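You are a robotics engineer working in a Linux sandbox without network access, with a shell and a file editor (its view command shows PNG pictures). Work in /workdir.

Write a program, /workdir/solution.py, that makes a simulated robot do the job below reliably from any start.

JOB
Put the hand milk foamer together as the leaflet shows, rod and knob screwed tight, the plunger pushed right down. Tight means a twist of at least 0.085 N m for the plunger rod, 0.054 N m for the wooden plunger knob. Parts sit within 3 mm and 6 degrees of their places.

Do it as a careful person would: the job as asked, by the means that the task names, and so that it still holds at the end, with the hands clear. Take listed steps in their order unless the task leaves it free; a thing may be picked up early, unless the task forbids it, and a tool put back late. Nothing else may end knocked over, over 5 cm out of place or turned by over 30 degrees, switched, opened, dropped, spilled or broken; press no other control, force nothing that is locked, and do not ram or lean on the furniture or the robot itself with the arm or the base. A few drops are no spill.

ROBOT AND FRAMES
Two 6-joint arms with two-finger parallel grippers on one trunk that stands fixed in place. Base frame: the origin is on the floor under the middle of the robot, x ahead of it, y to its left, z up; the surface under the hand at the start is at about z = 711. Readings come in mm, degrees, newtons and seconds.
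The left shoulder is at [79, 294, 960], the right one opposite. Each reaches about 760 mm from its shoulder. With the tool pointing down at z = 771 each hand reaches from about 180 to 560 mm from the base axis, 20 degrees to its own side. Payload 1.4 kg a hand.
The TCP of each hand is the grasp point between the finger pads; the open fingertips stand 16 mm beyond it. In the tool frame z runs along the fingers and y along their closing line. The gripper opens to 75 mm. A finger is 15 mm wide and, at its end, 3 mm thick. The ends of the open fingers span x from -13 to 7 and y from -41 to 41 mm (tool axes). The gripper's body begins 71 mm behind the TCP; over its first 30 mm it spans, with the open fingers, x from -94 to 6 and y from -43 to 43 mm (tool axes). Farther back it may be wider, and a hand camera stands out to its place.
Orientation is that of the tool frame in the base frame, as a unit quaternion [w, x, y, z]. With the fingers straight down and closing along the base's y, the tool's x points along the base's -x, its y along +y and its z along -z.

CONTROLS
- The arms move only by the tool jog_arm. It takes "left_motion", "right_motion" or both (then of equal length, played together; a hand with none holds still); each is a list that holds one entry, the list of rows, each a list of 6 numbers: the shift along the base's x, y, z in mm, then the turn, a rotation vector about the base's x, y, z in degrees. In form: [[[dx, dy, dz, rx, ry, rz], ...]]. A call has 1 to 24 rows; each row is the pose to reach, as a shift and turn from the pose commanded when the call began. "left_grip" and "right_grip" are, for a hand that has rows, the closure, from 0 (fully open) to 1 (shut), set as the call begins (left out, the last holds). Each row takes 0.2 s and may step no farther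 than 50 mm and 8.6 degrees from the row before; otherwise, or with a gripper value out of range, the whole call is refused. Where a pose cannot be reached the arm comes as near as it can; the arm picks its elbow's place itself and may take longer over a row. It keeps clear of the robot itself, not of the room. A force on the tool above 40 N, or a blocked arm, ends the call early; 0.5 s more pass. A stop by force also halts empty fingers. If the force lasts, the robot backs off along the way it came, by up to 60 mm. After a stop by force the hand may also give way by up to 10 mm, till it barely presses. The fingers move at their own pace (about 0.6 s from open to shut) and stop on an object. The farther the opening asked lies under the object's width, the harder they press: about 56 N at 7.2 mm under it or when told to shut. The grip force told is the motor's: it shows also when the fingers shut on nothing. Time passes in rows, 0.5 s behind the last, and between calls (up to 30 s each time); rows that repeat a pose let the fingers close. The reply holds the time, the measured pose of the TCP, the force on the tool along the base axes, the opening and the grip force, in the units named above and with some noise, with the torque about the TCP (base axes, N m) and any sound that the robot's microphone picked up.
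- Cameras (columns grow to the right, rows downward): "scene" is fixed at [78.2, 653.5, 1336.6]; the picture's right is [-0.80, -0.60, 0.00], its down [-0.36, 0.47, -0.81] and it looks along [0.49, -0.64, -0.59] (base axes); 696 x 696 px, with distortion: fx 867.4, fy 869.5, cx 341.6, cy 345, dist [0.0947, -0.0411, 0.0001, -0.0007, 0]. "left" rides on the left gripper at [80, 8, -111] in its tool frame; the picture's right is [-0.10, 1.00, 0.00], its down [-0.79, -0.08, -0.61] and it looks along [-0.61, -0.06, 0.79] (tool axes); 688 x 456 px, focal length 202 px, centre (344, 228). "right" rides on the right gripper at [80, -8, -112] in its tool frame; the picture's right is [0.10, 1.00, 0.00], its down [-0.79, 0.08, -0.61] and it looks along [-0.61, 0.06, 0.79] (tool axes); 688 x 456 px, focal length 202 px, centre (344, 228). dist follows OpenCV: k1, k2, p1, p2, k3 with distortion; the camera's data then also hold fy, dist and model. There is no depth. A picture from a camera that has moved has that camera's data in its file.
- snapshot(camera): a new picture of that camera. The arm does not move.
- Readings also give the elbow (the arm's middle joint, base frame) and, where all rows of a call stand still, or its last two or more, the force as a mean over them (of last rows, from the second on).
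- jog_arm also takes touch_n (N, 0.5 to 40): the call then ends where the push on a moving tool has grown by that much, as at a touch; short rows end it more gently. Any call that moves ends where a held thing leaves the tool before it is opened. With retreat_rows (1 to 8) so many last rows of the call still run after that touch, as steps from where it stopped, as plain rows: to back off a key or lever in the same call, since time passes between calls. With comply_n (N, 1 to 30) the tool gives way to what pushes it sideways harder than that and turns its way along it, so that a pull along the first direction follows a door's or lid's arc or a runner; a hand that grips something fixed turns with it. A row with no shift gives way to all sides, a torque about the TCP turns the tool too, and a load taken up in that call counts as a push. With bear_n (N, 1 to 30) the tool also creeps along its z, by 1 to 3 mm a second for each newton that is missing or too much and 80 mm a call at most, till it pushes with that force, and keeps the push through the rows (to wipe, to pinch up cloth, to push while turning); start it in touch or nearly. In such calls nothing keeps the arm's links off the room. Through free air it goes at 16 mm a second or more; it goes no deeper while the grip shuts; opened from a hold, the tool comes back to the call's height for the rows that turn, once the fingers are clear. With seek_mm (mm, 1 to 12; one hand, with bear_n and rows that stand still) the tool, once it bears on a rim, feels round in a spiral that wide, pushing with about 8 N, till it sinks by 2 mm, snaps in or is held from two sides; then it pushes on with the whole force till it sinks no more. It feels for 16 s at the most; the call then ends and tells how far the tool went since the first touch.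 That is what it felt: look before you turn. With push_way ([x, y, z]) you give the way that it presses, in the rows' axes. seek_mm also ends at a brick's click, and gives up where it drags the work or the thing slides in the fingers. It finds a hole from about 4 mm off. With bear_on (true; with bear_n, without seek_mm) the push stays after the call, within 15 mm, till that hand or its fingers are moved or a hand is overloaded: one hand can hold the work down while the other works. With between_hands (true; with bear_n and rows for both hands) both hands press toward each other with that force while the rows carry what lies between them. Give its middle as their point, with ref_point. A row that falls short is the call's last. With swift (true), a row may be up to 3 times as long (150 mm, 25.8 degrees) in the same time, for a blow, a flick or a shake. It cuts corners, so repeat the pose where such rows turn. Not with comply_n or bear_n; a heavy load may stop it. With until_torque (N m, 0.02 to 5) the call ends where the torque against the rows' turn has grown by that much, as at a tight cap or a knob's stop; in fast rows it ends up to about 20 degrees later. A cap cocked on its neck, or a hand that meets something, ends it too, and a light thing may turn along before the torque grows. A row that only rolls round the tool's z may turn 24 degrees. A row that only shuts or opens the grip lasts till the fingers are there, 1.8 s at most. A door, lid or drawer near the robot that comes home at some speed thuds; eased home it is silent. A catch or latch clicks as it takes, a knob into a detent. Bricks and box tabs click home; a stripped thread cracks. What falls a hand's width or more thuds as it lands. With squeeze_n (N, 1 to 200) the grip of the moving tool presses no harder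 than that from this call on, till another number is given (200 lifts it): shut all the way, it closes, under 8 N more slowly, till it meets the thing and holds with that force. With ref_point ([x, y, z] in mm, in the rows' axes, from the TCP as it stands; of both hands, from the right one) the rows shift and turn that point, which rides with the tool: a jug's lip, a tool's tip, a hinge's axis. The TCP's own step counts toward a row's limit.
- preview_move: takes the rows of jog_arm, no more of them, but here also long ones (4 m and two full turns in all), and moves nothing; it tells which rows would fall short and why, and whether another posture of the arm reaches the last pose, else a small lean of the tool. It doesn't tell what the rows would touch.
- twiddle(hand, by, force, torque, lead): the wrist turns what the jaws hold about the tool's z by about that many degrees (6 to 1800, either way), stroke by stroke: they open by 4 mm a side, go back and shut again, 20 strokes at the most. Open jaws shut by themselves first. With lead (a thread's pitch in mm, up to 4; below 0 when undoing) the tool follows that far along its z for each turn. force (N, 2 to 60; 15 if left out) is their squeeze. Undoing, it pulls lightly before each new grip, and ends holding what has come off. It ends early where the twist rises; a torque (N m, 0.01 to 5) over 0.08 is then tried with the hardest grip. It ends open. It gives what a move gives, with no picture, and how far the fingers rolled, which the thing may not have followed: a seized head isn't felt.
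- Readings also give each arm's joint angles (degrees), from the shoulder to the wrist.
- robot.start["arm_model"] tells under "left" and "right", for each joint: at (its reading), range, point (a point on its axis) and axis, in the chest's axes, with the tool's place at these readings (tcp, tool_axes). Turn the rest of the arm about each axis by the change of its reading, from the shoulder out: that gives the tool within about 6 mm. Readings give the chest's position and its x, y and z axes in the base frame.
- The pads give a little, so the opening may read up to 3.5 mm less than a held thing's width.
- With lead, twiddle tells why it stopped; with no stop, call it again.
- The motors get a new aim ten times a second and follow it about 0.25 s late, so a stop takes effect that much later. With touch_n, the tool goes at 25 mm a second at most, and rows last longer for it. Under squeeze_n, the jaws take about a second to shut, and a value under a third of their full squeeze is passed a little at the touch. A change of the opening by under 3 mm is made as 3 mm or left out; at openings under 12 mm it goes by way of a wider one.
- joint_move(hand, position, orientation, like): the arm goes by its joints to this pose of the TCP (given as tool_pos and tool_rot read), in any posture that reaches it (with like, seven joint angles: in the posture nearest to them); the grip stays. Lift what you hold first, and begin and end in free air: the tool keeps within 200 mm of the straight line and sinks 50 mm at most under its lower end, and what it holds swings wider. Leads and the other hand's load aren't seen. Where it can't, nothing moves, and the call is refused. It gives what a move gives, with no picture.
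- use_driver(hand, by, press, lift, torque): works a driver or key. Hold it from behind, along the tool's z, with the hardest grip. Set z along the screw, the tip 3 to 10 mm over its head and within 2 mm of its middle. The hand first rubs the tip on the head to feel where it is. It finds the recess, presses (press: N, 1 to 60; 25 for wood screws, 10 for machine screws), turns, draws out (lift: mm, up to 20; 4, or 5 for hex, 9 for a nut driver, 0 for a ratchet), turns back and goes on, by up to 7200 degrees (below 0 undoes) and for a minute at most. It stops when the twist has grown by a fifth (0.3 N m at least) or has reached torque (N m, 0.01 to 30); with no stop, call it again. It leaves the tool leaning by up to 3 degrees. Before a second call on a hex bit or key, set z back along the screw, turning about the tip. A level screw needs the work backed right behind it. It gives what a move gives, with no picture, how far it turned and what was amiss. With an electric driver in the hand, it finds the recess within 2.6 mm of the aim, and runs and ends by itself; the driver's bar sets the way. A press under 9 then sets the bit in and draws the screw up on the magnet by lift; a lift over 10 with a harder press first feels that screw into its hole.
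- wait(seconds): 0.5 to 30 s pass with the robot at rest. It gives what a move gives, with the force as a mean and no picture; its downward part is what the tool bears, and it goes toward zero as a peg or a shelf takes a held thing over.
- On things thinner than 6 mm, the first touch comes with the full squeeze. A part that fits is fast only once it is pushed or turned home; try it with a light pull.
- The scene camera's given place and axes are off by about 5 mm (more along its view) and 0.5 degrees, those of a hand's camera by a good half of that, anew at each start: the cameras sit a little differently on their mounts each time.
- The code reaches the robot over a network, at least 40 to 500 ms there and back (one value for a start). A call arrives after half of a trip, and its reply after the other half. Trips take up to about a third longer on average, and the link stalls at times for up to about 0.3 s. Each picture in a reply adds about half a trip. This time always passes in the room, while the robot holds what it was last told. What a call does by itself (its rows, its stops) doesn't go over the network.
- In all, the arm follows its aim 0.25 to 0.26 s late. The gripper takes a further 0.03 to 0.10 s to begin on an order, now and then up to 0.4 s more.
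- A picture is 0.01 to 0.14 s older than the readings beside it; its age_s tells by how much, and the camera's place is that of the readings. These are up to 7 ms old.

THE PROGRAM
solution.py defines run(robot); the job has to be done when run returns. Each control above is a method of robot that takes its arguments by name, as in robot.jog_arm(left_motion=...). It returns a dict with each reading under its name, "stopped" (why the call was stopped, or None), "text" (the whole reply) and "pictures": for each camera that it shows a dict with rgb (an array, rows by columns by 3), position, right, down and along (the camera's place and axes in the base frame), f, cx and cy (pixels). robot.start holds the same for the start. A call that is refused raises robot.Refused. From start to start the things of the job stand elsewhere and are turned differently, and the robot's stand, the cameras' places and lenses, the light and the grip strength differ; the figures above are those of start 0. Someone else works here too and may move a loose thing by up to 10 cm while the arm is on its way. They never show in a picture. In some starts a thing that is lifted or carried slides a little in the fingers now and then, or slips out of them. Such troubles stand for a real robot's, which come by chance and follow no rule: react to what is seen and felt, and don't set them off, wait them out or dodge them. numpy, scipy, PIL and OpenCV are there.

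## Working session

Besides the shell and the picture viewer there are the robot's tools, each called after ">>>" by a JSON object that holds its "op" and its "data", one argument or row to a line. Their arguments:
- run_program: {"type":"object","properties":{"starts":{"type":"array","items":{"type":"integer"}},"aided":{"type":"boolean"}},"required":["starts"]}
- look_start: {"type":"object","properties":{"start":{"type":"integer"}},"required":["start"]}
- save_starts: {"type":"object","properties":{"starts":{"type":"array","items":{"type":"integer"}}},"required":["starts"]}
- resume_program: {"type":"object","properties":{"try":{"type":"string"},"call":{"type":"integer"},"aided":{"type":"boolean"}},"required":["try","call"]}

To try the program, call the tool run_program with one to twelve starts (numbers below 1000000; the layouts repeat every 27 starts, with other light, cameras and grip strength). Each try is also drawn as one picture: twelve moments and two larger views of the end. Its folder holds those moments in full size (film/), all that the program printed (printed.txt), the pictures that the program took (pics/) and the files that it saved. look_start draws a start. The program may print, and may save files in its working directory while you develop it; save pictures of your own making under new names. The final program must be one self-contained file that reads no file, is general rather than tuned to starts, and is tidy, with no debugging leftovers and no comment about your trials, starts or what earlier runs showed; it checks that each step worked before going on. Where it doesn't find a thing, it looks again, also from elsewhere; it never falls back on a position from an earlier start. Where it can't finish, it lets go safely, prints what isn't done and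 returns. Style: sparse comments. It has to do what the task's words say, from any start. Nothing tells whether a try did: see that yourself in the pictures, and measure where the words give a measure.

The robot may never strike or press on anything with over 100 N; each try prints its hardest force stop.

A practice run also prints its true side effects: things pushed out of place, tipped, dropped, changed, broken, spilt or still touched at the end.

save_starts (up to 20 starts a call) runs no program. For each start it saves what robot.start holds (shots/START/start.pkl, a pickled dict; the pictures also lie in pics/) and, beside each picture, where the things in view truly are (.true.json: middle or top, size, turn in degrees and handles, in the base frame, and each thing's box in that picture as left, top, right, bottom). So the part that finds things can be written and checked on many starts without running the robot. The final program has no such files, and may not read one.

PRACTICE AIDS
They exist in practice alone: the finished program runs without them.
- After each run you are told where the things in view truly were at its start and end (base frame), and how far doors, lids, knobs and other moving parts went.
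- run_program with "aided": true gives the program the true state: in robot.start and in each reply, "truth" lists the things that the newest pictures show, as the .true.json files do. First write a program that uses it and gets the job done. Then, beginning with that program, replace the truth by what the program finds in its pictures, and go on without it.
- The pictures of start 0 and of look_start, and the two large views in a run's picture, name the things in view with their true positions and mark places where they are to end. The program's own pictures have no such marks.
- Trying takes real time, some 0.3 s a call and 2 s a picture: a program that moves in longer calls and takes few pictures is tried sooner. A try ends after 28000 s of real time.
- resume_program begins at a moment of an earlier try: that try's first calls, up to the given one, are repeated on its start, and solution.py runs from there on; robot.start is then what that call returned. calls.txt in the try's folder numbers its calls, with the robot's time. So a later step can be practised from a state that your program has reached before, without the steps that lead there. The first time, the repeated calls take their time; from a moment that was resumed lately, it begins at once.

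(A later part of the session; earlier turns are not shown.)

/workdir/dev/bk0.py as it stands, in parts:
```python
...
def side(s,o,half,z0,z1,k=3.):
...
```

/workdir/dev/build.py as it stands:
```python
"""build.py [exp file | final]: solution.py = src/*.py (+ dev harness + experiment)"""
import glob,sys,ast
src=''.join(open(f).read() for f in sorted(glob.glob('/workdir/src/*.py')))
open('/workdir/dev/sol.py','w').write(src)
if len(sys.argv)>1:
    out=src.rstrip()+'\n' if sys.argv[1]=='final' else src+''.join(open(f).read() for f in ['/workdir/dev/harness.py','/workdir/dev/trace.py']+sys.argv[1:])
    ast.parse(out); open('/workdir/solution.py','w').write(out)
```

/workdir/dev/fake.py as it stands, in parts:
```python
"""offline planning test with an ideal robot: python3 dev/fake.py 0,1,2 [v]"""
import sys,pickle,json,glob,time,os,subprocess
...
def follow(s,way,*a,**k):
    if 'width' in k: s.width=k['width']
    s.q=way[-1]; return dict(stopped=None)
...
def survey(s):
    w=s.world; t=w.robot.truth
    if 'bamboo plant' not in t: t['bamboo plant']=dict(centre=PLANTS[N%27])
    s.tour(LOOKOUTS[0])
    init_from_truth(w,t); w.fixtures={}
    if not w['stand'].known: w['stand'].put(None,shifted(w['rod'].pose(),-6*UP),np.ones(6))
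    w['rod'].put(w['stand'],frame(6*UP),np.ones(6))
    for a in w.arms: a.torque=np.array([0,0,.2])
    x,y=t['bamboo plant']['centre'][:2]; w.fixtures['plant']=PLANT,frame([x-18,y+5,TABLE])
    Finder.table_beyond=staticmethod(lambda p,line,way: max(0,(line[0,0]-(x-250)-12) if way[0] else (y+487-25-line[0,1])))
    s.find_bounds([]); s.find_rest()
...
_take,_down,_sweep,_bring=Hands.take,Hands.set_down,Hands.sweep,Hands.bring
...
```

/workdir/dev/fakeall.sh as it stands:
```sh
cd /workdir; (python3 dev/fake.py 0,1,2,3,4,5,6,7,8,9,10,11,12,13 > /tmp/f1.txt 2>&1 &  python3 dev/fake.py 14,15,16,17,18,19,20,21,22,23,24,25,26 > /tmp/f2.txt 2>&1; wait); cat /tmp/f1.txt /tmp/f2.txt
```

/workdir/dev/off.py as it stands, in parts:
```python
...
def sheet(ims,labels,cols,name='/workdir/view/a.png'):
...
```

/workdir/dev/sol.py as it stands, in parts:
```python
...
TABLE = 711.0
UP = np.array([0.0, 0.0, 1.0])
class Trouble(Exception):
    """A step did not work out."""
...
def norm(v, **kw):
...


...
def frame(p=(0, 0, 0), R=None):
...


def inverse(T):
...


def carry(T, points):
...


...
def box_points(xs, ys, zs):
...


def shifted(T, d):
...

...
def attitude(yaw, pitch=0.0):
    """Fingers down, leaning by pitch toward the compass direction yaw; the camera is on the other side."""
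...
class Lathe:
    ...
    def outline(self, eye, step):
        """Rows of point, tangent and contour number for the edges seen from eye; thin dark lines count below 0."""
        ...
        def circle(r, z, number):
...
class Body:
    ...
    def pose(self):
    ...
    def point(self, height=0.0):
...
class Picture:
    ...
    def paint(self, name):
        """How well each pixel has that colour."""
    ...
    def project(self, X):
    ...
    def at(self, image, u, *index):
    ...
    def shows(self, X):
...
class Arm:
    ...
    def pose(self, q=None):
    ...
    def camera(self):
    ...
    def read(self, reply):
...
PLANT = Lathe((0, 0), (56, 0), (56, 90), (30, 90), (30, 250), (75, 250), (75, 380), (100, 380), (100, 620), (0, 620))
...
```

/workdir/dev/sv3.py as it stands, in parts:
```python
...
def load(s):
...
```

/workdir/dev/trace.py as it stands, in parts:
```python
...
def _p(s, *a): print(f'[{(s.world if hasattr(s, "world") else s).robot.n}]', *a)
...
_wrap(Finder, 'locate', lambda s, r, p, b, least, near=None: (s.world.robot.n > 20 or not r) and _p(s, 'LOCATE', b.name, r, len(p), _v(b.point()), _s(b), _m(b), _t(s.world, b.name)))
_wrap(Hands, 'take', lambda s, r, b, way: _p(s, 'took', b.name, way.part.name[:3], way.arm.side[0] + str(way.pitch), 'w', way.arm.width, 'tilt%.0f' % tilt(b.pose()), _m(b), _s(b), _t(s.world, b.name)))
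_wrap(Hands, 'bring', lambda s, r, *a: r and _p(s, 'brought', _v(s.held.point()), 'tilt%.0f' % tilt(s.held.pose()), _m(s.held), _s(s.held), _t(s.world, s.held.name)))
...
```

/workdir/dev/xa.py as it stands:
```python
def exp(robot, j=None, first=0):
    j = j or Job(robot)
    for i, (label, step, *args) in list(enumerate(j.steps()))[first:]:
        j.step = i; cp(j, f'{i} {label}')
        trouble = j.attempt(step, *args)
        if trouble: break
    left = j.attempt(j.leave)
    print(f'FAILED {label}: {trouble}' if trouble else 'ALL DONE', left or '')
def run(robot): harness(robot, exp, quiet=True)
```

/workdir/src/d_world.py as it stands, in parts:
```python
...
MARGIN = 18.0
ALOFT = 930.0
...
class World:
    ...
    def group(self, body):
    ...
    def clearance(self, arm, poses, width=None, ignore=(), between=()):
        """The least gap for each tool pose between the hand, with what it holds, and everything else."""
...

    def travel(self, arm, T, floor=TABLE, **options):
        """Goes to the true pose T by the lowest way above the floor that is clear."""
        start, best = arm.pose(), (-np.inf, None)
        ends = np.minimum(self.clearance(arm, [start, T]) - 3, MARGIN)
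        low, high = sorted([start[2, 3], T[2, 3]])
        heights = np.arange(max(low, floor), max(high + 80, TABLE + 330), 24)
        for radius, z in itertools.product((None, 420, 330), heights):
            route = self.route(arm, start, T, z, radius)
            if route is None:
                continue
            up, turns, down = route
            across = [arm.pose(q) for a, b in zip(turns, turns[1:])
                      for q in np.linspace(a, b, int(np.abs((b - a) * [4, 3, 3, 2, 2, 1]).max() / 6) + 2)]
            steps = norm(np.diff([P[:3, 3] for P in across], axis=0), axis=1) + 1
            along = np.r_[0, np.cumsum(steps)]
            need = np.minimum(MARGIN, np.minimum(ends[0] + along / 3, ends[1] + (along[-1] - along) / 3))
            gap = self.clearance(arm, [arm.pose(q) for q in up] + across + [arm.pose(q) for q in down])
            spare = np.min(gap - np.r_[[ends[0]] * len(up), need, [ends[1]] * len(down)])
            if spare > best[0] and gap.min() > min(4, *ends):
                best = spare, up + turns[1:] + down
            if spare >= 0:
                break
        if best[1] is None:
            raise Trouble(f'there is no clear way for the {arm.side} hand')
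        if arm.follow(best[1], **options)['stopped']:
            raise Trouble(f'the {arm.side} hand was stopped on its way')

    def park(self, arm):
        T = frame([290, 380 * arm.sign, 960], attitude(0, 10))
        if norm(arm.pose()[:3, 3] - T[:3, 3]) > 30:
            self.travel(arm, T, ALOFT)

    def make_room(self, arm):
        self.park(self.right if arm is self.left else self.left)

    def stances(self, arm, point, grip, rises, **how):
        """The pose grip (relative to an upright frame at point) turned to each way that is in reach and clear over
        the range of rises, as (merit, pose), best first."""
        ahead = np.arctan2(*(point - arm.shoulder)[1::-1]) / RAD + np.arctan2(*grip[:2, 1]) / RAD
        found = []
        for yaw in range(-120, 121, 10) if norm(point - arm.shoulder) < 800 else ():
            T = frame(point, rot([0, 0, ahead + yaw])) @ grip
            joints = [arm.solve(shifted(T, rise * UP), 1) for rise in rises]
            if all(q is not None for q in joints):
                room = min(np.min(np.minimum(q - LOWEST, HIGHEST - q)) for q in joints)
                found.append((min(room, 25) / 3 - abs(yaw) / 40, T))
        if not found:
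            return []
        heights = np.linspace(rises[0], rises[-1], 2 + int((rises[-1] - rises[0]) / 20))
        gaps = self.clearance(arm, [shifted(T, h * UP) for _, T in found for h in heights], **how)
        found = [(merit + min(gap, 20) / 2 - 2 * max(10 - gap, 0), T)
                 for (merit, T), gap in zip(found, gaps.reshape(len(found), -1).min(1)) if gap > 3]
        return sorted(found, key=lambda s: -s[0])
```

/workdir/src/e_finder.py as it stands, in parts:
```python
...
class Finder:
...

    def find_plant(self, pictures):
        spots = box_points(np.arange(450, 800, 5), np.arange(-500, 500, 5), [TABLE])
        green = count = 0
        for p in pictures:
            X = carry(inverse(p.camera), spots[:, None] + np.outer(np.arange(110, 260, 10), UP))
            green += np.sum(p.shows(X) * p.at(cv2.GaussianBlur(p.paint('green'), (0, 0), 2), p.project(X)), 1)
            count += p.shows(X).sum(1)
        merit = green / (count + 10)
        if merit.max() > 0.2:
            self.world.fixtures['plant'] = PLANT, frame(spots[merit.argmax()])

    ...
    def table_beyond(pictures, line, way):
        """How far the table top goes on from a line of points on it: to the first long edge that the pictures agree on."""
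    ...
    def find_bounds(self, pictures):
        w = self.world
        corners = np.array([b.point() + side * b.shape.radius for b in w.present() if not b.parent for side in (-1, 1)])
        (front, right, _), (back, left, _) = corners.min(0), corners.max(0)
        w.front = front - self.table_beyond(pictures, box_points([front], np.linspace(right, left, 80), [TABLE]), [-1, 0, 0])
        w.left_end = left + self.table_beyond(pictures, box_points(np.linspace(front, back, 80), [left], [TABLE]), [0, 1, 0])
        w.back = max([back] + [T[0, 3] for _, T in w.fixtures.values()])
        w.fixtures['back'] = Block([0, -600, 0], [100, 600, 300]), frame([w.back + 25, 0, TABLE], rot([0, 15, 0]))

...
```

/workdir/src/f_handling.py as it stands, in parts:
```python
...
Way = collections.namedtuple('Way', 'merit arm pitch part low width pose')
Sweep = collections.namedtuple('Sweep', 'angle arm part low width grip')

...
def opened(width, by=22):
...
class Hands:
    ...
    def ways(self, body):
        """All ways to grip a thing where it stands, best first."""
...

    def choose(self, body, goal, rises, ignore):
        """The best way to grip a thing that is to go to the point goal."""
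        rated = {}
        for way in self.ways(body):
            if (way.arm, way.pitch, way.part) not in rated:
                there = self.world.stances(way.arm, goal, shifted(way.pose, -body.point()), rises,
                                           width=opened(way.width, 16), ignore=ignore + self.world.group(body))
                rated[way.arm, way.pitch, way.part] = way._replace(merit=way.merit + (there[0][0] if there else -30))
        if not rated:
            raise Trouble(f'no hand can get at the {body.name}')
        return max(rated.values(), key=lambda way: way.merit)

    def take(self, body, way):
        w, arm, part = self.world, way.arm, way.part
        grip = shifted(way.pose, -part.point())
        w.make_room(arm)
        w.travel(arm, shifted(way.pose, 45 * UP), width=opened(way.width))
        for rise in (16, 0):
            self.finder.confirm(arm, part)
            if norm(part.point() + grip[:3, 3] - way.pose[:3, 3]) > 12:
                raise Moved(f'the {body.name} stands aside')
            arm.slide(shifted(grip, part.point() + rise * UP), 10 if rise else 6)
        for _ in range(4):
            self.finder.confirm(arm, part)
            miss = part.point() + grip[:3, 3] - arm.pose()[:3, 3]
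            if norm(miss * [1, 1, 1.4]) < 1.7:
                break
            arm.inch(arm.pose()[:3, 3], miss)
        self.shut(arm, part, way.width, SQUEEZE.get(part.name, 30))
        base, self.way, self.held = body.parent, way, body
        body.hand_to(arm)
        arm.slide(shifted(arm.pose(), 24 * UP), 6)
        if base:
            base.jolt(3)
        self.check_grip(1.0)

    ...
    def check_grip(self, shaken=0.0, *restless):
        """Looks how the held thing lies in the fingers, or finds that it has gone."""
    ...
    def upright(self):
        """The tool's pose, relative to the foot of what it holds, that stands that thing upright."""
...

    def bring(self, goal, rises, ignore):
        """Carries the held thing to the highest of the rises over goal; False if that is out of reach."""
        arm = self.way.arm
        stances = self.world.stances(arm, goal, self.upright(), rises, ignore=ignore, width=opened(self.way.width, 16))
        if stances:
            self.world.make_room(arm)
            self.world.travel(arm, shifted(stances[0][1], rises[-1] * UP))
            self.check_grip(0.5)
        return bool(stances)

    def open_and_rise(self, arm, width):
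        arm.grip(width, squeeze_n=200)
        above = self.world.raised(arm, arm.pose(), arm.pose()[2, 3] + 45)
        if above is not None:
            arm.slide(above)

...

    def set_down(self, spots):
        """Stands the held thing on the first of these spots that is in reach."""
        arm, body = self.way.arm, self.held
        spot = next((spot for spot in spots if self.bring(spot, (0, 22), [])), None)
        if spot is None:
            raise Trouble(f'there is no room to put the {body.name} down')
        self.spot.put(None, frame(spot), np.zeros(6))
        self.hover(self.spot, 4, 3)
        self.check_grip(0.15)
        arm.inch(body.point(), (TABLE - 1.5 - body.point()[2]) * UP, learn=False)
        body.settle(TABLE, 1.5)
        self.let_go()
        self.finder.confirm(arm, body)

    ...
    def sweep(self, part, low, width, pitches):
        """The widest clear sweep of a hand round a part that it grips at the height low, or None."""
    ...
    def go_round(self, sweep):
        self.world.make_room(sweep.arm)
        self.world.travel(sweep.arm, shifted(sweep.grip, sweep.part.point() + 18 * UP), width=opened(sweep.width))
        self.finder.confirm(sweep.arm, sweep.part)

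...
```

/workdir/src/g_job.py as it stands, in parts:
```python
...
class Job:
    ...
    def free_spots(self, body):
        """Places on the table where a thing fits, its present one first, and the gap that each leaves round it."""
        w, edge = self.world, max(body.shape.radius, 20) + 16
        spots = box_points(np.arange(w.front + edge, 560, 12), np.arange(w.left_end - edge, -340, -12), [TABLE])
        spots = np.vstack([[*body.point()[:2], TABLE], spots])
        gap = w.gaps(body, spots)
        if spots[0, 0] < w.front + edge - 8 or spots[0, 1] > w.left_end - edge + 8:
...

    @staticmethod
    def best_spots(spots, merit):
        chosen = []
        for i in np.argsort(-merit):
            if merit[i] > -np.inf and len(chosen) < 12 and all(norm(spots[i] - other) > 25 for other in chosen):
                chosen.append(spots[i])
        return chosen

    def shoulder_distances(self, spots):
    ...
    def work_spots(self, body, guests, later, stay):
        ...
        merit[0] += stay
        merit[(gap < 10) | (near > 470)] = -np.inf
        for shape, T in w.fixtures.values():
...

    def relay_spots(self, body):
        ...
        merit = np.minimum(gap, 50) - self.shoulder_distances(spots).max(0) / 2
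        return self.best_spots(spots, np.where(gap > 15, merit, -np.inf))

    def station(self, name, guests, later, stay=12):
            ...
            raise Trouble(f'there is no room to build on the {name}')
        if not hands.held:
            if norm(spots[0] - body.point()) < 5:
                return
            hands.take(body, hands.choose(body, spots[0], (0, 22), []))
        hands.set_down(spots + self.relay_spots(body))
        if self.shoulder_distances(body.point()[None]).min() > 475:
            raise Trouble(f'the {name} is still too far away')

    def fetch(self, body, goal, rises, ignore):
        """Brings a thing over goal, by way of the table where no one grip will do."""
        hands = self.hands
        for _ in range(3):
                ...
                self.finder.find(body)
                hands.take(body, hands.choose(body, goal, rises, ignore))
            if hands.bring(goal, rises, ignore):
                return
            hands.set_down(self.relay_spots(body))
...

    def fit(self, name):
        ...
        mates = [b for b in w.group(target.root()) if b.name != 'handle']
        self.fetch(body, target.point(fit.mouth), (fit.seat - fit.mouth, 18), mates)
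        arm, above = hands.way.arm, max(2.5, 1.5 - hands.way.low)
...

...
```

```bash
cd /workdir; python3 - <<'E'
def sub(p, a, b, n=1):
    s=open(p).read(); assert s.count(a)>=1, (p,a); assert n!=1 or s.count(a)==1,(p,a,s.count(a)); open(p,'w').write(s.replace(a,b))
F='src/e_finder.py'
sub(F,"""        w.front = front - self.table_beyond(pictures, box_points([front], np.linspace(right, left, 80), [TABLE]), [-1, 0, 0])
        w.left_end = left + self.table_beyond(pictures, box_points(np.linspace(front, back, 80), [left], [TABLE]), [0, 1, 0])
""","""        line = np.linspace([front, right - 150, TABLE], [front, left, TABLE], 120)
        w.front = front - self.table_beyond(pictures, line, [-1, 0, 0])
        line = np.linspace([w.front + 10, left, TABLE], [back, left, TABLE], 80)
        w.left_end = left + self.table_beyond(pictures, line, [0, 1, 0])
""")
sub('src/g_job.py',"max(body.shape.radius, 20) + 16","max(body.shape.radius, 20) + 5")
sub('dev/fake.py',"max(0,(line[0,0]-(x-250)-12) if way[0] else (y+487-25-line[0,1]))","(line[0,0]-(x-250)-3) if way[0] else (y+487-3-line[0,1])")
E
bash dev/fakeall.sh | cut -c1-210
```

```text
0 holH:L30/32 >(469,188) bea:L15/34 bla:L0/29 spa:L0/36 red:L15/26 rod:L45/29 ~l210p0 ~l100p20 pla:L30/32 lid:L15/34 kno:L45/29 ~l210p0 [24s]
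1 FAIL setting out the holder: there is no room to build on the holder [4s]
2 holH:R30/32 >(421,-331) bea:L15/-16 >(418,-3) bea:R15/34 bla:R30/26 spa:R30/32 red:R30/25 rod:R45/25 ~l210p0 ~l50p20 pla:R30/32 lid:R45/29 kno:R15/29 FAIL the knob on the rod: there is no clear way for the ri
3 bea:L15/34 bla:R45/23 spa:L0/32 red:L30/26 rod:L30/31 ~l210p0 ~l40p20 pla:L30/32 lid:L15/33 kno:L30/32 ~l180p15 [22s]
4 holH:R45/32 >(471,-331) bea:L45/-19 >(552,-39) bea:R30/31 pla:L15/34 >(464,60) bla:L30/26 spa:L15/33 red:R30/25 rod:R45/26 ~l190p15 ~l30p20 pla:R30/32 lid:R45/29 FAIL the knob on the rod: no hand can get at t
5 holH:R45/32 >(445,-329) bea:L30/-17 >(550,34) bea:R45/29 bla:L0/29 spa:L15/34 red:L30/26 rod:L45/29 ~l210p0 ~l60p20 pla:R45/29 lid:L0/-12 >(418,141) lid:R30/32 kno:R45/28 ~r210p0 [26s]
6 holH:L45/-19 >(471,-97) bea:L30/31 pla:L0/36 >(464,258) bla:L0/29 spa:L0/35 red:L30/26 rod:L45/29 ~l210p0 ~l70p20 pla:L45/29 lid:L45/29 kno:R45/28 ~r180p15 [21s]
7 holH:L45/-18 >(599,138) FAIL setting out the holder: the holder is still too far away [5s]
8 holH:L15/36 >(443,224) bea:L15/34 bla:L0/23 spa:L0/32 red:L0/25 rod:L30/32 ~l210p0 ~l40p20 pla:L30/32 lid:L30/29 kno:L30/32 ~l210p0 [26s]
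9 holH:R45/32 >(421,-269) bea:L30/-17 >(418,10) bea:R15/34 bla:L30/26 spa:L0/36 red:L45/24 rod:L45/26 ~l210p0 ~l40p20 pla:R30/32 lid:R45/24 kno:R45/26 ~r210p0 [26s]
10 holH:R45/31 >(395,-329) bea:L15/-14 >(512,46) bea:R30/31 bla:L0/29 spa:L15/32 red:R15/28 rod:L45/29 ~l210p0 ~l70p20 pla:R30/32 lid:R45/28 kno:R15/34 ~r210p0 [36s]
11 holH:L0/36 >(471,262) bea:L45/28 pla:L30/-17 >(464,366) bla:L15/27 spa:L0/36 red:L30/26 rod:L45/29 ~l210p0 ~l60p20 pla:L30/32 lid:L15/34 kno:L45/29 ~l210p0 [21s]
12 holH:R45/28 >(419,-315) bea:L15/-14 >(523,96) bea:R45/29 pla:L30/32 >(364,-187) bla:R15/29 spa:R15/34 red:R0/31 rod:R30/31 ~r210p0 ~r60p20 pla:R15/32 lid:R45/26 kno:R15/31 ~r210p0 [37s]
13 holH:R45/32 >(421,-331) bea:L30/-17 >(442,8) bea:R15/34 bla:L30/26 spa:L0/35 red:L45/22 rod:R30/32 ~l210p0 ~l40p20 pla:R30/31 lid:R45/29 kno:R15/33 ~r210p0 [27s]
14 holH:L30/34 >(421,124) bea:L15/34 pla:R45/27 >(414,-336) bla:R0/31 spa:L15/-14 >(408,6) spa:R0/35 red:R0/30 rod:R45/28 ~r210p0 ~r50p20 pla:R45/29 lid:L30/31 kno:R30/30 ~l210p0 [29s]
15 holH:L30/35 >(421,-5) bea:L30/31 pla:L45/29 >(414,122) bla:R30/26 spa:L0/35 red:R30/25 rod:L45/29 ~l210p0 ~l80p20 pla:L30/32 lid:L15/32 kno:R15/33 ~r170p15 [25s]
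16 holH:L30/35 >(371,30) bea:L15/33 pla:L0/36 >(364,158) bla:R30/26 spa:L0/37 red:L30/26 rod:L45/28 ~l210p0 ~l120p20 pla:L30/32 lid:L15/34 kno:R15/34 ~l210p0 [28s]
17 holH:L45/30 >(517,208) bea:L30/32 pla:L15/34 >(414,60) bla:R15/28 spa:L15/34 red:R15/28 rod:R45/28 ~l210p0 ~l50p20 pla:L30/32 lid:L15/32 kno:R0/-12 >(408,-6) kno:L15/33 ~l160p15 [25s]
18 holH:R15/36 >(371,86) bea:L15/34 bla:R0/30 spa:R0/22 FAIL the spacer on the stud: there is no clear way for the right hand [17s]
19 holH:L45/30 >(421,258) bea:L30/32 bla:L30/26 spa:L30/32 red:R30/26 rod:R30/32 ~l210p0 ~l30p20 pla:L15/32 lid:L0/31 kno:L45/29 ~l210p0 [22s]
20 holH:R45/29 >(421,-317) bea:L15/-15 >(525,118) bea:R45/28 bla:L15/28 spa:L15/34 red:R15/28 rod:R30/32 ~l210p0 ~l50p20 pla:R30/32 lid:R45/29 kno:R15/32 ~r210p0 [27s]
21 holH:R30/34 >(371,86) bea:L15/34 pla:R45/26 >(424,-26) bla:R0/30 spa:R0/34 red:R0/29 rod:R45/28 ~r210p0 ~NONE pla:L30/32 lid:L0/29 kno:R30/31 ~l210p0 [28s]
22 holH:L15/35 >(371,208) bea:L15/34 bla:R0/29 spa:L45/29 red:R0/29 rod:R30/31 ~l210p0 ~l190p20 pla:L15/33 lid:L0/32 kno:R45/28 ~l210p0 [26s]
23 holH:R45/27 >(421,-339) bea:L30/-17 >(418,-131) bea:R0/35 bla:L0/31 spa:L15/34 red:L15/28 rod:L30/31 ~l210p0 ~l60p20 pla:R45/29 lid:L0/-12 >(418,167) lid:R30/31 kno:R15/34 ~r210p0 [28s]
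24 holH:L30/34 >(421,112) bea:L15/34 pla:R0/29 >(414,-336) bla:R0/29 spa:R45/27 red:R0/30 rod:R30/32 ~r210p0 ~r50p20 pla:R45/29 lid:L15/33 kno:R30/32 ~l210p0 [29s]
25 holH:R45/31 >(471,-327) bea:L45/-19 >(468,-215) bea:R15/34 pla:L0/36 >(464,184) bla:L30/26 spa:L15/33 red:R45/24 rod:L45/29 ~l210p0 ~l60p20 pla:R45/29 lid:L0/-12 >(468,143) lid:R45/29 kno:R15/32 ~r210p0 [25s
26 holH:R45/12 >(471,-329) bea:L30/-17 >(552,178) bea:L15/-15 >(551,178) bea:L15/-15 >(551,178) FAIL the beaker in the holder: the beaker cannot be brought to its place [9s]
```

```bash
cd /workdir; cat > dev/sv6.py <<'E'
exec(open('/workdir/dev/sv3.py').read().split("\nif __na"+"me__")[0])
res=collections.defaultdict(list); ims=[]
for s in [0,1,2,3,4,6,7,9,11,13,17,21]:
    P,poses,pl=load(s); spots=box_points(np.arange(450,800,4),np.arange(-500,500,4),[TABLE])
    G=[cv2.GaussianBlur(p.paint('green'),(0,0),2) for p in P]
    def m(h):
        green=count=0
        for p,g in zip(P,G):
            X=carry(inverse(p.camera),spots[:,None]+np.outer(h,UP)); green+=np.sum(p.shows(X)*p.at(g,p.project(X)),1); count+=p.shows(X).sum(1)
        return green/(count+10)
    for k,v in dict(a=m(np.arange(110,260,10)),b=m(np.arange(90,200,10)),c=m(np.arange(80,160,8)),d=m(np.arange(90,260,10))-m(np.arange(20,70,8))).items():
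        res[k].append('%d,%d:%.1f'%(*(spots[v.argmax()][:2]-pl[:2]),v.max()))
        top=v>0.85*v.max(); res[k+'m'].append('%d,%d'%tuple(spots[top].mean(0)[:2]-pl[:2]))
    if s in (0,7):
        for p in (P[1],P[3],P[4]):
            im=np.clip(p.tone,0,255).astype(np.uint8).copy(); T=frame([*pl[:2],TABLE]); rows=PLANT.outline(carry(inverse(T),p.camera[:3,3]),6)
            for u in p.project(carry(inverse(p.camera)@T,rows[:,:3])): cv2.circle(im,tuple(int(x) for x in u),1,(255,0,0),-1)
            ims.append(im[:300,100:640])
for k,v in res.items(): print(k,*v)
sheet(ims,range(6),3)
E
python3 dev/sv6.py
```

```text
a -16,-3:0.7 -26,17:0.8 -32,13:0.8 -28,15:0.8 -26,5:0.8 -14,-1:0.7 -14,3:0.8 -16,-9:0.8 -14,-1:0.8 -20,13:0.8 -20,9:0.8 -18,-1:0.8
am -17,4 -18,13 -20,9 -16,11 -16,2 -13,6 -15,10 -10,-1 -14,3 -9,6 -10,6 -13,3
b -4,5:0.8 -26,17:0.7 -24,5:0.8 -28,15:0.8 -22,5:0.8 -10,-1:0.7 -14,3:0.8 -16,-9:0.8 -14,-1:0.8 -12,1:0.8 -16,1:0.8 -18,-1:0.8
bm -16,5 -17,13 42,14 -14,10 18,3 -12,6 -15,10 -10,-1 -13,4 -7,6 -10,6 -13,3
c -4,5:0.7 -26,17:0.7 -8,5:0.7 -16,3:0.8 -18,9:0.7 -10,-1:0.7 -14,3:0.8 -12,-9:0.8 -14,-1:0.7 -12,1:0.7 -12,-3:0.8 -18,-1:0.8
cm -14,4 -15,13 49,15 -13,8 16,3 -12,6 -13,9 -8,-1 -12,4 -7,6 -9,5 -10,3
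d -20,-3:0.8 -26,17:0.8 -32,13:0.8 -28,15:0.8 -26,5:0.8 -14,-1:0.8 -14,3:0.8 -16,-9:0.8 -14,-1:0.8 -12,1:0.8 -16,1:0.8 -18,-1:0.8
dm -17,5 -20,13 -21,8 -17,11 -19,2 -14,7 -16,10 -14,-2 -14,3 -12,6 -14,5 -21,4
```

View /workdir/view/a.png

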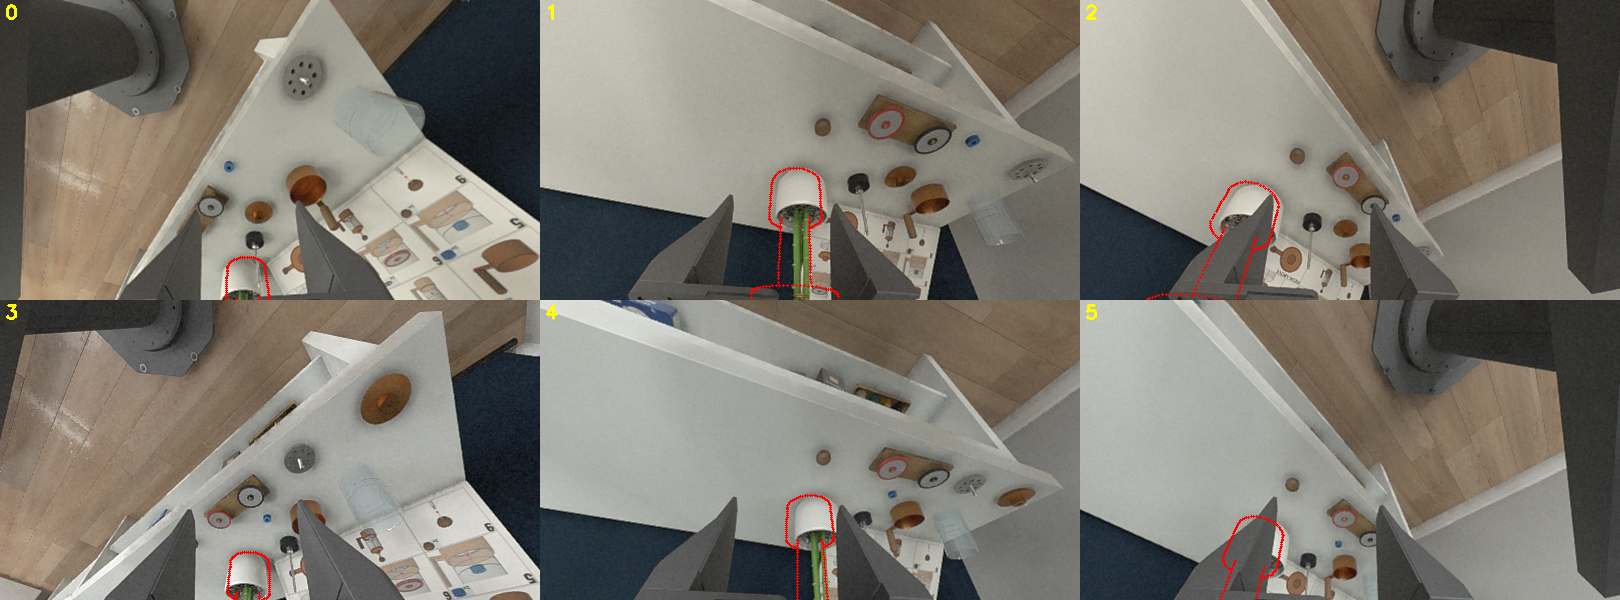

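```bash
cd /workdir; python3 - <<'E'
def sub(p, a, b, n=1):
    s=open(p).read(); assert s.count(a)>=1, (p,a); assert n!=1 or s.count(a)==1,(p,a,s.count(a)); open(p,'w').write(s.replace(a,b))
F='src/e_finder.py'
sub(F,"""    def find_plant(self, pictures):
        spots = box_points(np.arange(450, 800, 5), np.arange(-500, 500, 5), [TABLE])
""","""    def find_plant(self, pictures):
        \"\"\"Finds the potted plant by the near side of its stems.\"\"\"
        spots = box_points(np.arange(450, 800, 4), np.arange(-500, 500, 4), [TABLE])
""")
sub(F,"spots[:, None] + np.outer(np.arange(110, 260, 10), UP))","spots[:, None] + box_points([-12], [0], np.arange(80, 160, 8)))")
sub('src/g_job.py',"np.arange(w.left_end - edge, -340, -12)","np.arange(w.left_end - edge, -430, -12)")
sub('dev/fake.py',"frame([x-18,y+5,TABLE])","frame([x-4,y+4,TABLE])")
E
(python3 dev/fake.py 1,2,4 v > /tmp/f1.txt 2>&1 &  python3 dev/fake.py 7,18,26 v > /tmp/f2.txt 2>&1; wait); cat /tmp/f1.txt /tmp/f2.txt | grep -v '^\s*[~^]' | cut -c1-250
```

```text
1 holH:R45/32 >(471,-403) bea:L30/-17 >(552,-15) bea:R30/31 pla:R30/27 >(464,-276) bla:R30/22 spa:R30/30 red:R0/26 rod:R45/29 ~r210p0 ~r60p20 pla:R30/32 lid:L0/-13 >(468,19) lid:R15/34 kno:R15/34 ~r210p0 [25s]
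2 holH:R30/32 >(421,-403) bea:L15/-16 >(418,-3) bea:R15/34 pla:R15/30 >(414,-276) bla:R0/30 spa:R15/33 red:R0/30 rod:R45/27 ~r210p0 ~r60p20 pla:R30/32 lid:R45/29 kno:R15/34 ~r210p0 [29s]
4 holH:R45/32 >(471,-391) bea:L45/-19 >(552,-39) bea:R30/31 pla:L15/34 >(464,60) bla:L30/26 spa:L15/33 red:R30/25 rod:R45/28 ~l190p15 ~l30p20 pla:R30/32 lid:R45/29 kno:R15/33 ~r210p0 [22s]
Traceback (most recent call last):
  File "/workdir/dev/fake.py", line 55, in <module>
    for label,f,*a in JOB.steps(): f(*a)
  File "sol", line 1691, in station
Trouble: the holder is still too far away

7 holH:L45/-18 >(599,138) FAIL setting out the holder: the holder is still too far away [5s]
 f(*a)
  File "sol", line 1712, in fit
  File "sol", line 1699, in fetch
  File "/workdir/dev/fake.py", line 48, in take
    def take(s,b,way): OUT.append(f'{b.name[:3]}{"H" if way.part.name=="handle" else ""}:{way.arm.side[0].upper()}{way.pitch}/{way.merit:.0f}'); _take(s,b,way)
  File "sol", line 1382, in take
  File "sol", line 1093, in travel
Trouble: there is no clear way for the right hand

18 holH:R15/36 >(371,86) bea:L15/34 bla:R0/30 spa:R0/22 FAIL the spacer on the stud: there is no clear way for the right hand [18s]
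Traceback (most recent call last):
  File "/workdir/dev/fake.py", line 55, in <module>
    for label,f,*a in JOB.steps(): f(*a)
  File "sol", line 1712, in fit
  File "sol", line 1703, in fetch
Trouble: the beaker cannot be brought to its place

26 holH:R45/12 >(471,-329) bea:L30/-17 >(552,178) bea:L15/-15 >(551,178) bea:L15/-15 >(551,178) FAIL the beaker in the holder: the beaker cannot be brought to its place [9s]
```

```bash
cd /workdir; python3 - <<'E'
def sub(p, a, b, n=1):
    s=open(p).read(); assert s.count(a)>=1, (p,a); assert n!=1 or s.count(a)==1,(p,a,s.count(a)); open(p,'w').write(s.replace(a,b))
D='src/d_world.py'
sub(D,"""    def travel(self, arm, T, floor=TABLE, **options):
        \"\"\"Goes to the true pose T by the lowest way above the floor that is clear.\"\"\"
        start, best = arm.pose(), (-np.inf, None)
        ends = np.minimum(self.clearance(arm, [start, T]) - 3, MARGIN)
""","""    def plan(self, arm, T, floor=TABLE, width=None):
        \"\"\"Joint waypoints to the true pose T by the lowest way above the floor that is clear, or None.\"\"\"
        start, best = arm.pose(), (-np.inf, None)
        ends = np.minimum(self.clearance(arm, [start, T], width) - 3, MARGIN)
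""")
sub(D,"+ across + [arm.pose(q) for q in down])","+ across + [arm.pose(q) for q in down], width)")
sub(D,"""        if best[1] is None:
            raise Trouble(f'there is no clear way for the {arm.side} hand')
        if arm.follow(best[1], **options)['stopped']:
            raise Trouble(f'the {arm.side} hand was stopped on its way')
""","""        return best[1]

    def go(self, arm, path, width=None):
        self.make_room(arm)
        if arm.follow(path, width=width)['stopped']:
            raise Trouble(f'the {arm.side} hand was stopped on its way')

    def travel(self, arm, T, floor=TABLE, width=None):
        path = self.plan(arm, T, floor, width)
        if path is None:
            raise Trouble(f'there is no clear way for the {arm.side} hand')
        self.go(arm, path, width)
""")
s=open(D).read()
a=s.index("    def park("); b=s.index("    def stances(")
s=s[:a]+'''    def park(self, arm):
        T = frame([290, 380 * arm.sign, 960], attitude(0, 10))
        if norm(arm.pose()[:3, 3] - T[:3, 3]) > 30:
            self.travel(arm, T, ALOFT)

    def make_room(self, arm):
        self.park(self.right if arm is self.left else self.left)

'''+s[b:]
s=s.replace("""    def go(self, arm, path, width=None):
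        self.make_room(arm)
""","""    def go(self, arm, path, width=None):
""")
open(D,'w').write(s)
H='src/f_handling.py'
s=open(H).read()
a=s.index("    def choose("); b=s.index("        for rise in (16, 0):")
s=s[:a]+'''    def choose(self, body, errands):
        """The best way to grip a thing for the first of these errands that can be done, and the path to there."""
        w, kinds = self.world, {}
        for way in self.ways(body):
            kinds.setdefault((way.arm, way.pitch, way.part), way)
        for goal, rises, ignore in errands:
            rated = []
            for way in kinds.values():
                there = w.stances(way.arm, goal, shifted(way.pose, -body.point()), rises,
                                  width=opened(way.width, 16), ignore=ignore + w.group(body))
                rated += [way._replace(merit=way.merit + merit) for merit, _ in there[:1]]
            for way in sorted(rated, key=lambda way: -way.merit):
                path = w.plan(way.arm, shifted(way.pose, 45 * UP), width=opened(way.width))
                if path:
                    return way, path
                del kinds[way.arm, way.pitch, way.part]
        raise Trouble(f'no hand can get at the {body.name}')

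    def take(self, body, errands):
        way, path = self.choose(body, errands)
        w, arm, part = self.world, way.arm, way.part
        grip = shifted(way.pose, -part.point())
        w.make_room(arm)
        w.go(arm, path, opened(way.width))
'''+s[b:]
a=s.index("    def bring("); b=s.index("    def open_and_rise")
s=s[:a]+'''    def bring(self, errand):
        """Carries the held thing to the highest of the errand's rises over its goal; False if that is out of reach."""
        w, arm, (goal, rises, ignore) = self.world, self.way.arm, errand
        for _, T in w.stances(arm, goal, self.upright(), rises, ignore=ignore, width=opened(self.way.width, 16))[:6]:
            path = w.plan(arm, shifted(T, rises[-1] * UP))
            if path:
                w.make_room(arm)
                w.go(arm, path)
                self.check_grip(0.5)
                return True
        return False

'''+s[b:]
s=s.replace('''    def set_down(self, spots):
        """Stands the held thing on the first of these spots that is in reach."""
        arm, body = self.way.arm, self.held
        spot = next((spot for spot in spots if self.bring(spot, (0, 22), [])), None)
''','''    def set_down(self, errands):
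        """Stands the held thing on the first of these places that is in reach."""
        arm, body = self.way.arm, self.held
        spot = next((errand.goal for errand in errands if self.bring(errand)), None)
''')
s=s.replace("Sweep = collections","Errand = collections.namedtuple('Errand', 'goal rises ignore')\nSweep = collections")
s=s.replace("self.world.travel(sweep.arm, shifted(sweep.grip, sweep.part.point() + 18 * UP), width=opened(sweep.width))","self.world.travel(sweep.arm, shifted(sweep.grip, sweep.part.point() + 18 * UP), width=opened(sweep.width))")
open(H,'w').write(s)
G='src/g_job.py'
sub(G,"box_points(np.arange(w.front + edge, 560, 12), np.arange(w.left_end - edge, -430, -12), [TABLE])","box_points(np.arange(w.front + edge, w.back - edge, 8), np.arange(w.left_end - edge, -430, -6), [TABLE])")
sub(G,"""    def best_spots(spots, merit):
        chosen = []
        for i in np.argsort(-merit):
            if merit[i] > -np.inf and len(chosen) < 12 and all(norm(spots[i] - other) > 25 for other in chosen):
                chosen.append(spots[i])
        return chosen
""","""    def best_spots(spots, merit):
        chosen = []
        while len(chosen) < 12 and merit.max() > -np.inf:
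            chosen.append(Errand(spots[merit.argmax()], (0, 22), []))
            merit = np.where(norm(spots - chosen[-1].goal, axis=1) > 35, merit, -np.inf)
        return chosen
""")
sub(G,"merit[(gap < 10) | (near > 470)]","merit[(gap < 8) | (near > 470)]")
sub(G,"np.where(gap > 15, merit, -np.inf)","np.where(gap > 10, merit, -np.inf)")
sub(G,"""        if not hands.held:
            if norm(spots[0] - body.point()) < 5:
                return
            hands.take(body, hands.choose(body, spots[0], (0, 22), []))
        hands.set_down(spots + self.relay_spots(body))
""","""        if not hands.held and norm(spots[0].goal - body.point()) < 5:
            return
        spots += self.relay_spots(body)
        if not hands.held:
            hands.take(body, spots)
        hands.set_down(spots)
""")
sub(G,"""    def fetch(self, body, goal, rises, ignore):
        \"\"\"Brings a thing over goal, by way of the table where no one grip will do.\"\"\"
""","""    def fetch(self, body, errand):
        \"\"\"Brings a thing over its goal, by way of the table where no one grip will do.\"\"\"
""")
sub(G,"""                hands.take(body, hands.choose(body, goal, rises, ignore))
            if hands.bring(goal, rises, ignore):
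""","""                hands.take(body, [errand] + self.relay_spots(body))
            if hands.bring(errand):
""")
sub(G,"self.fetch(body, target.point(fit.mouth), (fit.seat - fit.mouth, 18), mates)","self.fetch(body, Errand(target.point(fit.mouth), (fit.seat - fit.mouth, 18), mates))")
sub('dev/fake.py',"""def take(s,b,way): OUT.append(f'{b.name[:3]}{"H" if way.part.name=="handle" else ""}:{way.arm.side[0].upper()}{way.pitch}/{way.merit:.0f}'); _take(s,b,way)""","""def take(s,b,e): _take(s,b,e); way=s.way; OUT.append(f'{b.name[:3]}{"H" if way.part.name=="handle" else ""}:{way.arm.side[0].upper()}{way.pitch}/{way.merit:.0f}')""")
sub('dev/trace.py',"lambda s, r, b, way: _p(s, 'took', b.name, way.part.name[:3], way.arm.side[0] + str(way.pitch), 'w', way.arm.width,","lambda s, r, b, e: _p(s, 'took', b.name, s.way.part.name[:3], s.way.arm.side[0] + str(s.way.pitch), 'w', s.way.arm.width,")
sub('dev/fake.py',"if 'width' in k: s.width=k['width']","if k.get('width'): s.width=k['width']")
E
bash dev/fakeall.sh | cut -c1-210
```

```text
0 holH:L30/32 >(469,182) bea:L15/34 bla:L0/30 spa:L0/35 red:L15/28 rod:L45/29 ~l210p0 ~l110p20 pla:L30/32 lid:L15/34 kno:L45/29 ~l210p0 [26s]
1 holH:R45/32 >(471,-403) bea:L30/32 >(468,-27) bea:R15/34 pla:R30/26 >(464,-270) bla:R30/21 spa:R30/30 red:R0/24 rod:R45/29 ~r210p0 ~r60p20 pla:R30/32 lid:L15/34 >(468,13) lid:R15/34 kno:R15/34 ~r210p0 [25s]
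2 holH:R30/32 >(421,-373) bea:L15/33 >(418,2) bea:R15/34 pla:R15/30 >(414,-258) bla:R0/30 spa:R0/33 red:R0/30 rod:R45/27 ~r210p0 ~r60p20 pla:R15/32 lid:R45/29 kno:R15/34 ~r210p0 [30s]
3 bea:L15/34 bla:R45/23 spa:L0/32 red:L30/26 rod:L30/32 ~l210p0 ~l40p20 pla:L30/32 lid:L15/33 kno:L30/32 ~l180p15 [23s]
4 holH:R45/32 >(471,-391) bea:L45/29 >(596,-3) bea:R45/28 pla:R30/29 >(464,-258) bla:R15/24 spa:L15/33 >(458,0) spa:R15/33 red:R0/27 rod:R45/28 ~r210p0 ~r60p20 pla:R30/32 lid:R45/29 kno:R15/33 ~r210p0 [28s]
5 holH:R45/32 >(421,-365) bea:L30/32 >(546,34) bea:R45/29 bla:L0/29 spa:L15/34 red:L30/26 rod:L45/29 ~l210p0 ~l60p20 pla:R45/29 lid:L0/37 >(418,141) lid:R30/32 kno:R15/34 ~r210p0 [27s]
6 holH:L45/29 >(471,-91) bea:L30/32 pla:L0/36 >(464,264) bla:L0/29 spa:L0/35 red:L30/26 rod:L45/29 ~l210p0 ~l70p20 pla:L45/29 lid:L45/29 kno:R30/30 ~r180p15 [22s]
7 hol:L45/18 >(471,-229) bea:L45/29 >(572,-3) bea:R45/28 bla:L0/30 spa:L30/32 red:L30/26 rod:L45/25 ~l210p0 ~l50p20 pla:R45/25 lid:L30/29 >(580,1) lid:R45/29 kno:R15/33 ~r210p0 [27s]
8 holH:L15/36 >(435,230) bea:L15/34 pla:L0/31 >(364,136) bla:L0/30 spa:L0/34 red:L15/27 rod:L30/32 ~l210p0 ~l50p20 pla:L30/32 lid:L45/28 kno:L30/32 ~l210p0 [29s]
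9 holH:R45/32 >(421,-425) bea:L30/32 >(418,4) bea:R15/33 pla:R30/32 >(414,-274) bla:R0/31 spa:R30/32 red:R0/30 rod:R45/24 ~r210p0 ~r50p20 pla:R30/32 lid:R45/24 kno:R0/28 ~r210p0 [29s]
10 holH:R45/31 >(371,-413) bea:L30/32 >(520,52) bea:R30/30 pla:R15/33 >(372,-262) bla:R0/29 spa:R30/31 red:R0/31 rod:R30/30 ~r210p0 ~r50p20 pla:R15/32 lid:R45/28 kno:R15/34 ~r210p0 [39s]
11 holH:L0/36 >(471,262) bea:L45/28 pla:L30/31 >(464,366) bla:L15/27 spa:L0/36 red:L30/26 rod:L45/29 ~l210p0 ~l60p20 pla:L30/32 lid:L15/34 kno:L45/29 ~l210p0 [21s]
12 holH:L15/37 >(371,308) bea:L15/33 bla:L0/31 spa:L0/35 red:L15/29 rod:L30/32 ~l210p0 ~l70p20 pla:L15/33 lid:L0/32 kno:L30/31 ~l210p0 [26s]
13 holH:R45/32 >(421,-337) bea:L30/32 >(458,2) bea:R15/33 pla:R45/28 >(414,-426) bla:R0/28 spa:R0/36 red:R0/29 rod:R30/32 ~r210p0 ~r40p20 pla:R15/32 lid:R45/29 kno:R15/32 ~r210p0 [35s]
14 holH:R30/33 >(421,-409) bea:R45/29 pla:R15/31 >(414,-282) bla:R0/27 spa:L15/34 >(408,0) spa:R0/35 red:R0/30 rod:R30/31 ~r210p0 ~r60p20 pla:R30/32 lid:R45/29 kno:R15/34 ~r210p0 [31s]
15 holH:R45/31 >(421,-407) bea:L30/32 >(418,-1) bea:R15/34 bla:L30/26 spa:L0/35 red:R30/25 rod:L45/29 ~l210p0 ~l50p20 pla:R30/32 lid:R45/25 kno:R15/34 ~r210p0 [26s]
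16 holH:L30/35 >(371,30) bea:L15/33 pla:R15/16 >(372,-412) bla:R30/26 spa:R45/27 red:R0/30 rod:R30/30 ~r210p0 ~r210p20 pla:R30/32 lid:L15/34 kno:R15/34 ~l210p0 [38s]
17 holH:R45/30 >(421,-427) bea:R45/21 pla:R0/35 >(414,-288) bla:R0/30 spa:R30/32 red:R0/30 rod:R30/29 ~r210p0 ~r50p20 pla:R30/32 lid:R30/32 kno:R0/30 ~r210p0 [30s]
18 holH:R15/36 >(371,86) bea:L15/34 bla:R0/30 spa:R0/22 red:R0/30 rod:R15/33 ~r210p0 ~r30p20 pla:L30/32 lid:L15/32 kno:R30/32 ~l210p0 [32s]
19 holH:L45/30 >(421,258) bea:L30/32 bla:L30/26 spa:L30/32 red:R30/26 rod:R30/32 ~l210p0 ~l30p20 pla:L15/32 lid:L0/31 kno:L45/29 ~l210p0 [23s]
20 holH:R45/29 >(421,-323) bea:L15/33 >(529,118) bea:R45/28 pla:R0/29 >(414,-238) bla:R0/27 spa:L45/29 red:R0/29 rod:R30/32 ~r210p0 ~r60p20 pla:R15/32 lid:R45/29 kno:R15/32 ~r210p0 [31s]
21 holH:R30/34 >(371,-429) bea:R45/28 pla:L0/36 >(364,-1) bla:R0/31 spa:R0/35 red:R0/30 rod:R45/28 ~l210p0 ~l50p20 pla:R15/32 lid:R30/32 kno:R15/34 ~r210p0 [35s]
22 holH:R45/32 >(371,-427) bea:R45/22 pla:R0/35 >(364,-270) bla:R0/31 spa:R0/29 red:R0/31 rod:R30/31 ~r210p0 ~r60p20 pla:R15/32 lid:R30/32 kno:R45/28 ~r210p0 [35s]
23 holH:R45/27 >(421,-303) bea:L30/32 >(418,-131) bea:R0/36 bla:L0/31 spa:L15/34 red:L15/28 rod:L30/32 ~l210p0 ~l60p20 pla:R45/29 lid:L0/37 >(418,173) lid:R30/30 kno:R15/34 ~r210p0 [28s]
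24 holH:R45/27 >(421,-391) bea:L15/34 >(418,-39) bea:R15/34 pla:R15/34 >(414,-252) bla:R15/28 spa:L45/28 red:R0/30 rod:R30/32 ~r210p0 ~r70p20 pla:R15/32 lid:R45/29 kno:R15/34 ~r210p0 [28s]
25 holH:R45/31 >(471,-327) bea:L45/29 >(468,96) bea:R30/32 pla:R45/27 >(464,-212) bla:R45/22 spa:L45/27 red:R15/28 rod:R45/29 ~r210p0 ~r60p20 pla:R30/32 lid:L0/36 >(468,137) lid:R45/29 kno:R15/32 ~r210p0 [25s]
26 holH:R45/12 >(471,-329) bea:L30/32 >(468,46) bea:R30/31 pla:R45/24 >(464,-244) bla:R45/19 spa:R45/28 red:R0/29 rod:R45/27 ~r210p0 ~r60p20 pla:R30/32 lid:L0/36 >(468,87) lid:R30/32 kno:R15/31 ~r210p0 [27s]
```

```bash
cd /workdir; python3 dev/build.py dev/xa.py
```

```text
(no output)
```

>>> {"op": "run_program", "data": {
  "starts": [0,7],
  "aided": true
}}

```text
start 0: the program ran to its end; ended at 1742 s after 984 calls; force stops 1, the hardest at 40 N; side effects: none; picture: runs/031_start0/film.png
truly, at the start (base frame, mm): copper beaker holder middle [563.0, 164.0, 758.0], turned -8.0 degrees; foamer beaker middle [513.0, 299.0, 768.0], turned 4.0 degrees; plunger foot plate middle [420.0, 278.0, 729.0], turned 51.0 degrees; black mesh disc middle [422.0, 25.0, 735.0], turned -89.0 degrees; blue spacer middle [409.0, 109.0, 716.0], turned -12.0 degrees; red mesh disc middle [423.0, -67.0, 735.0], turned -89.0 degrees; copper foamer lid middle [520.0, 59.0, 724.0], turned -79.0 degrees; plunger rod middle [565.0, -12.0, 783.0], turned -90.0 degrees; wooden plunger knob middle [467.0, -151.0, 723.0], turned -9.0 degrees; disc rest middle [423.0, -21.0, 726.0], turned -89.0 degrees; pebble middle [588.0, -160.0, 797.0], turned -70.0 degrees; rod stand middle [565.0, -12.0, 722.0], turned -90.0 degrees; pebble middle [610.0, -168.0, 797.0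], turned -75.0 degrees; pebble middle [574.0, -119.0, 798.0], turned -61.0 degrees; bamboo plant middle [630.0, -137.0, 1018.0], turned -80.0 degrees; pebble middle [588.0, -100.0, 797.0], turned -4.0 degrees
truly, at the end (base frame, mm): copper beaker holder middle [478.0, 156.0, 758.0], turned -38.0 degrees; foamer beaker middle [518.0, 259.0, 741.0], turned 147.0 degrees; red mesh disc middle [461.0, 170.0, 742.0], turned 21.0 degrees; copper foamer lid middle [460.0, 170.0, 786.0], turned -109.0 degrees; plunger rod middle [460.0, 169.0, 811.0], turned -82.0 degrees; wooden plunger knob middle [467.0, -151.0, 723.0], turned -9.0 degrees; pebble middle [588.0, -160.0, 797.0], turned -70.0 degrees; pebble middle [574.0, -142.0, 798.0], turned 42.0 degrees; pebble middle [610.0, -168.0, 797.0], turned -75.0 degrees; pebble middle [574.0, -119.0, 798.0], turned -61.0 degrees; bamboo plant middle [630.0, -137.0, 1018.0], turned -80.0 degrees; pebble middle [632.0, -160.0, 798.0], turned -47.0 degrees; pebble middle [588.0, -100.0, 797.0], turned -4.0 degrees; disc rest middle [422.0, -21.0, 726.0], turned -89.0 degrees
FAILED the knob on the rod: the holder cannot be seen standing on the table
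real 2214 sim 1742.4 calls 984

start 7: the program ran to its end; ended at 1985 s after 1071 calls; force stops 0; side effects: none; picture: runs/031_start7/film.png
truly, at the start (base frame, mm): copper beaker holder middle [617.0, 137.0, 758.0], turned -4.0 degrees; foamer beaker middle [582.0, 250.0, 768.0], turned -125.0 degrees; plunger foot plate middle [481.0, 191.0, 729.0], turned 85.0 degrees; black mesh disc middle [479.0, 84.0, 735.0], turned -87.0 degrees; blue spacer middle [559.0, 64.0, 716.0], turned 146.0 degrees; red mesh disc middle [484.0, -8.0, 735.0], turned -87.0 degrees; copper foamer lid middle [478.0, 325.0, 724.0], turned 115.0 degrees; plunger rod middle [661.0, 56.0, 783.0], turned -102.0 degrees; wooden plunger knob middle [509.0, -135.0, 723.0], turned -80.0 degrees; disc rest middle [481.0, 38.0, 726.0], turned -87.0 degrees; pebble middle [624.0, -92.0, 798.0], turned 42.0 degrees; pebble middle [624.0, -69.0, 798.0], turned -61.0 degrees; pebble middle [638.0, -110.0, 797.0], turned -70.0 degrees; pebble middle [638.0, -50.0, 797.0], turned -4.0 degrees; bamboo plant middle [680.0, -87.0, 1018.0], turned -80.0 degrees; pebble middle [660.0, -118.0, 797.0], turned -75.0 degrees
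truly, at the end (base frame, mm): copper beaker holder middle [475.0, -232.0, 758.0], turned -49.0 degrees; foamer beaker middle [462.0, -218.0, 774.0], turned 151.0 degrees; black mesh disc middle [462.0, -218.0, 732.0], turned 129.0 degrees; red mesh disc middle [462.0, -218.0, 747.0], turned 114.0 degrees; copper foamer lid middle [462.0, -218.0, 836.0], turned 55.0 degrees; plunger rod middle [463.0, -218.0, 816.0], turned 27.0 degrees; wooden plunger knob middle [463.0, -218.0, 887.0], turned -145.0 degrees
ALL DONE
real 3038 sim 1985.0 calls 1071
```

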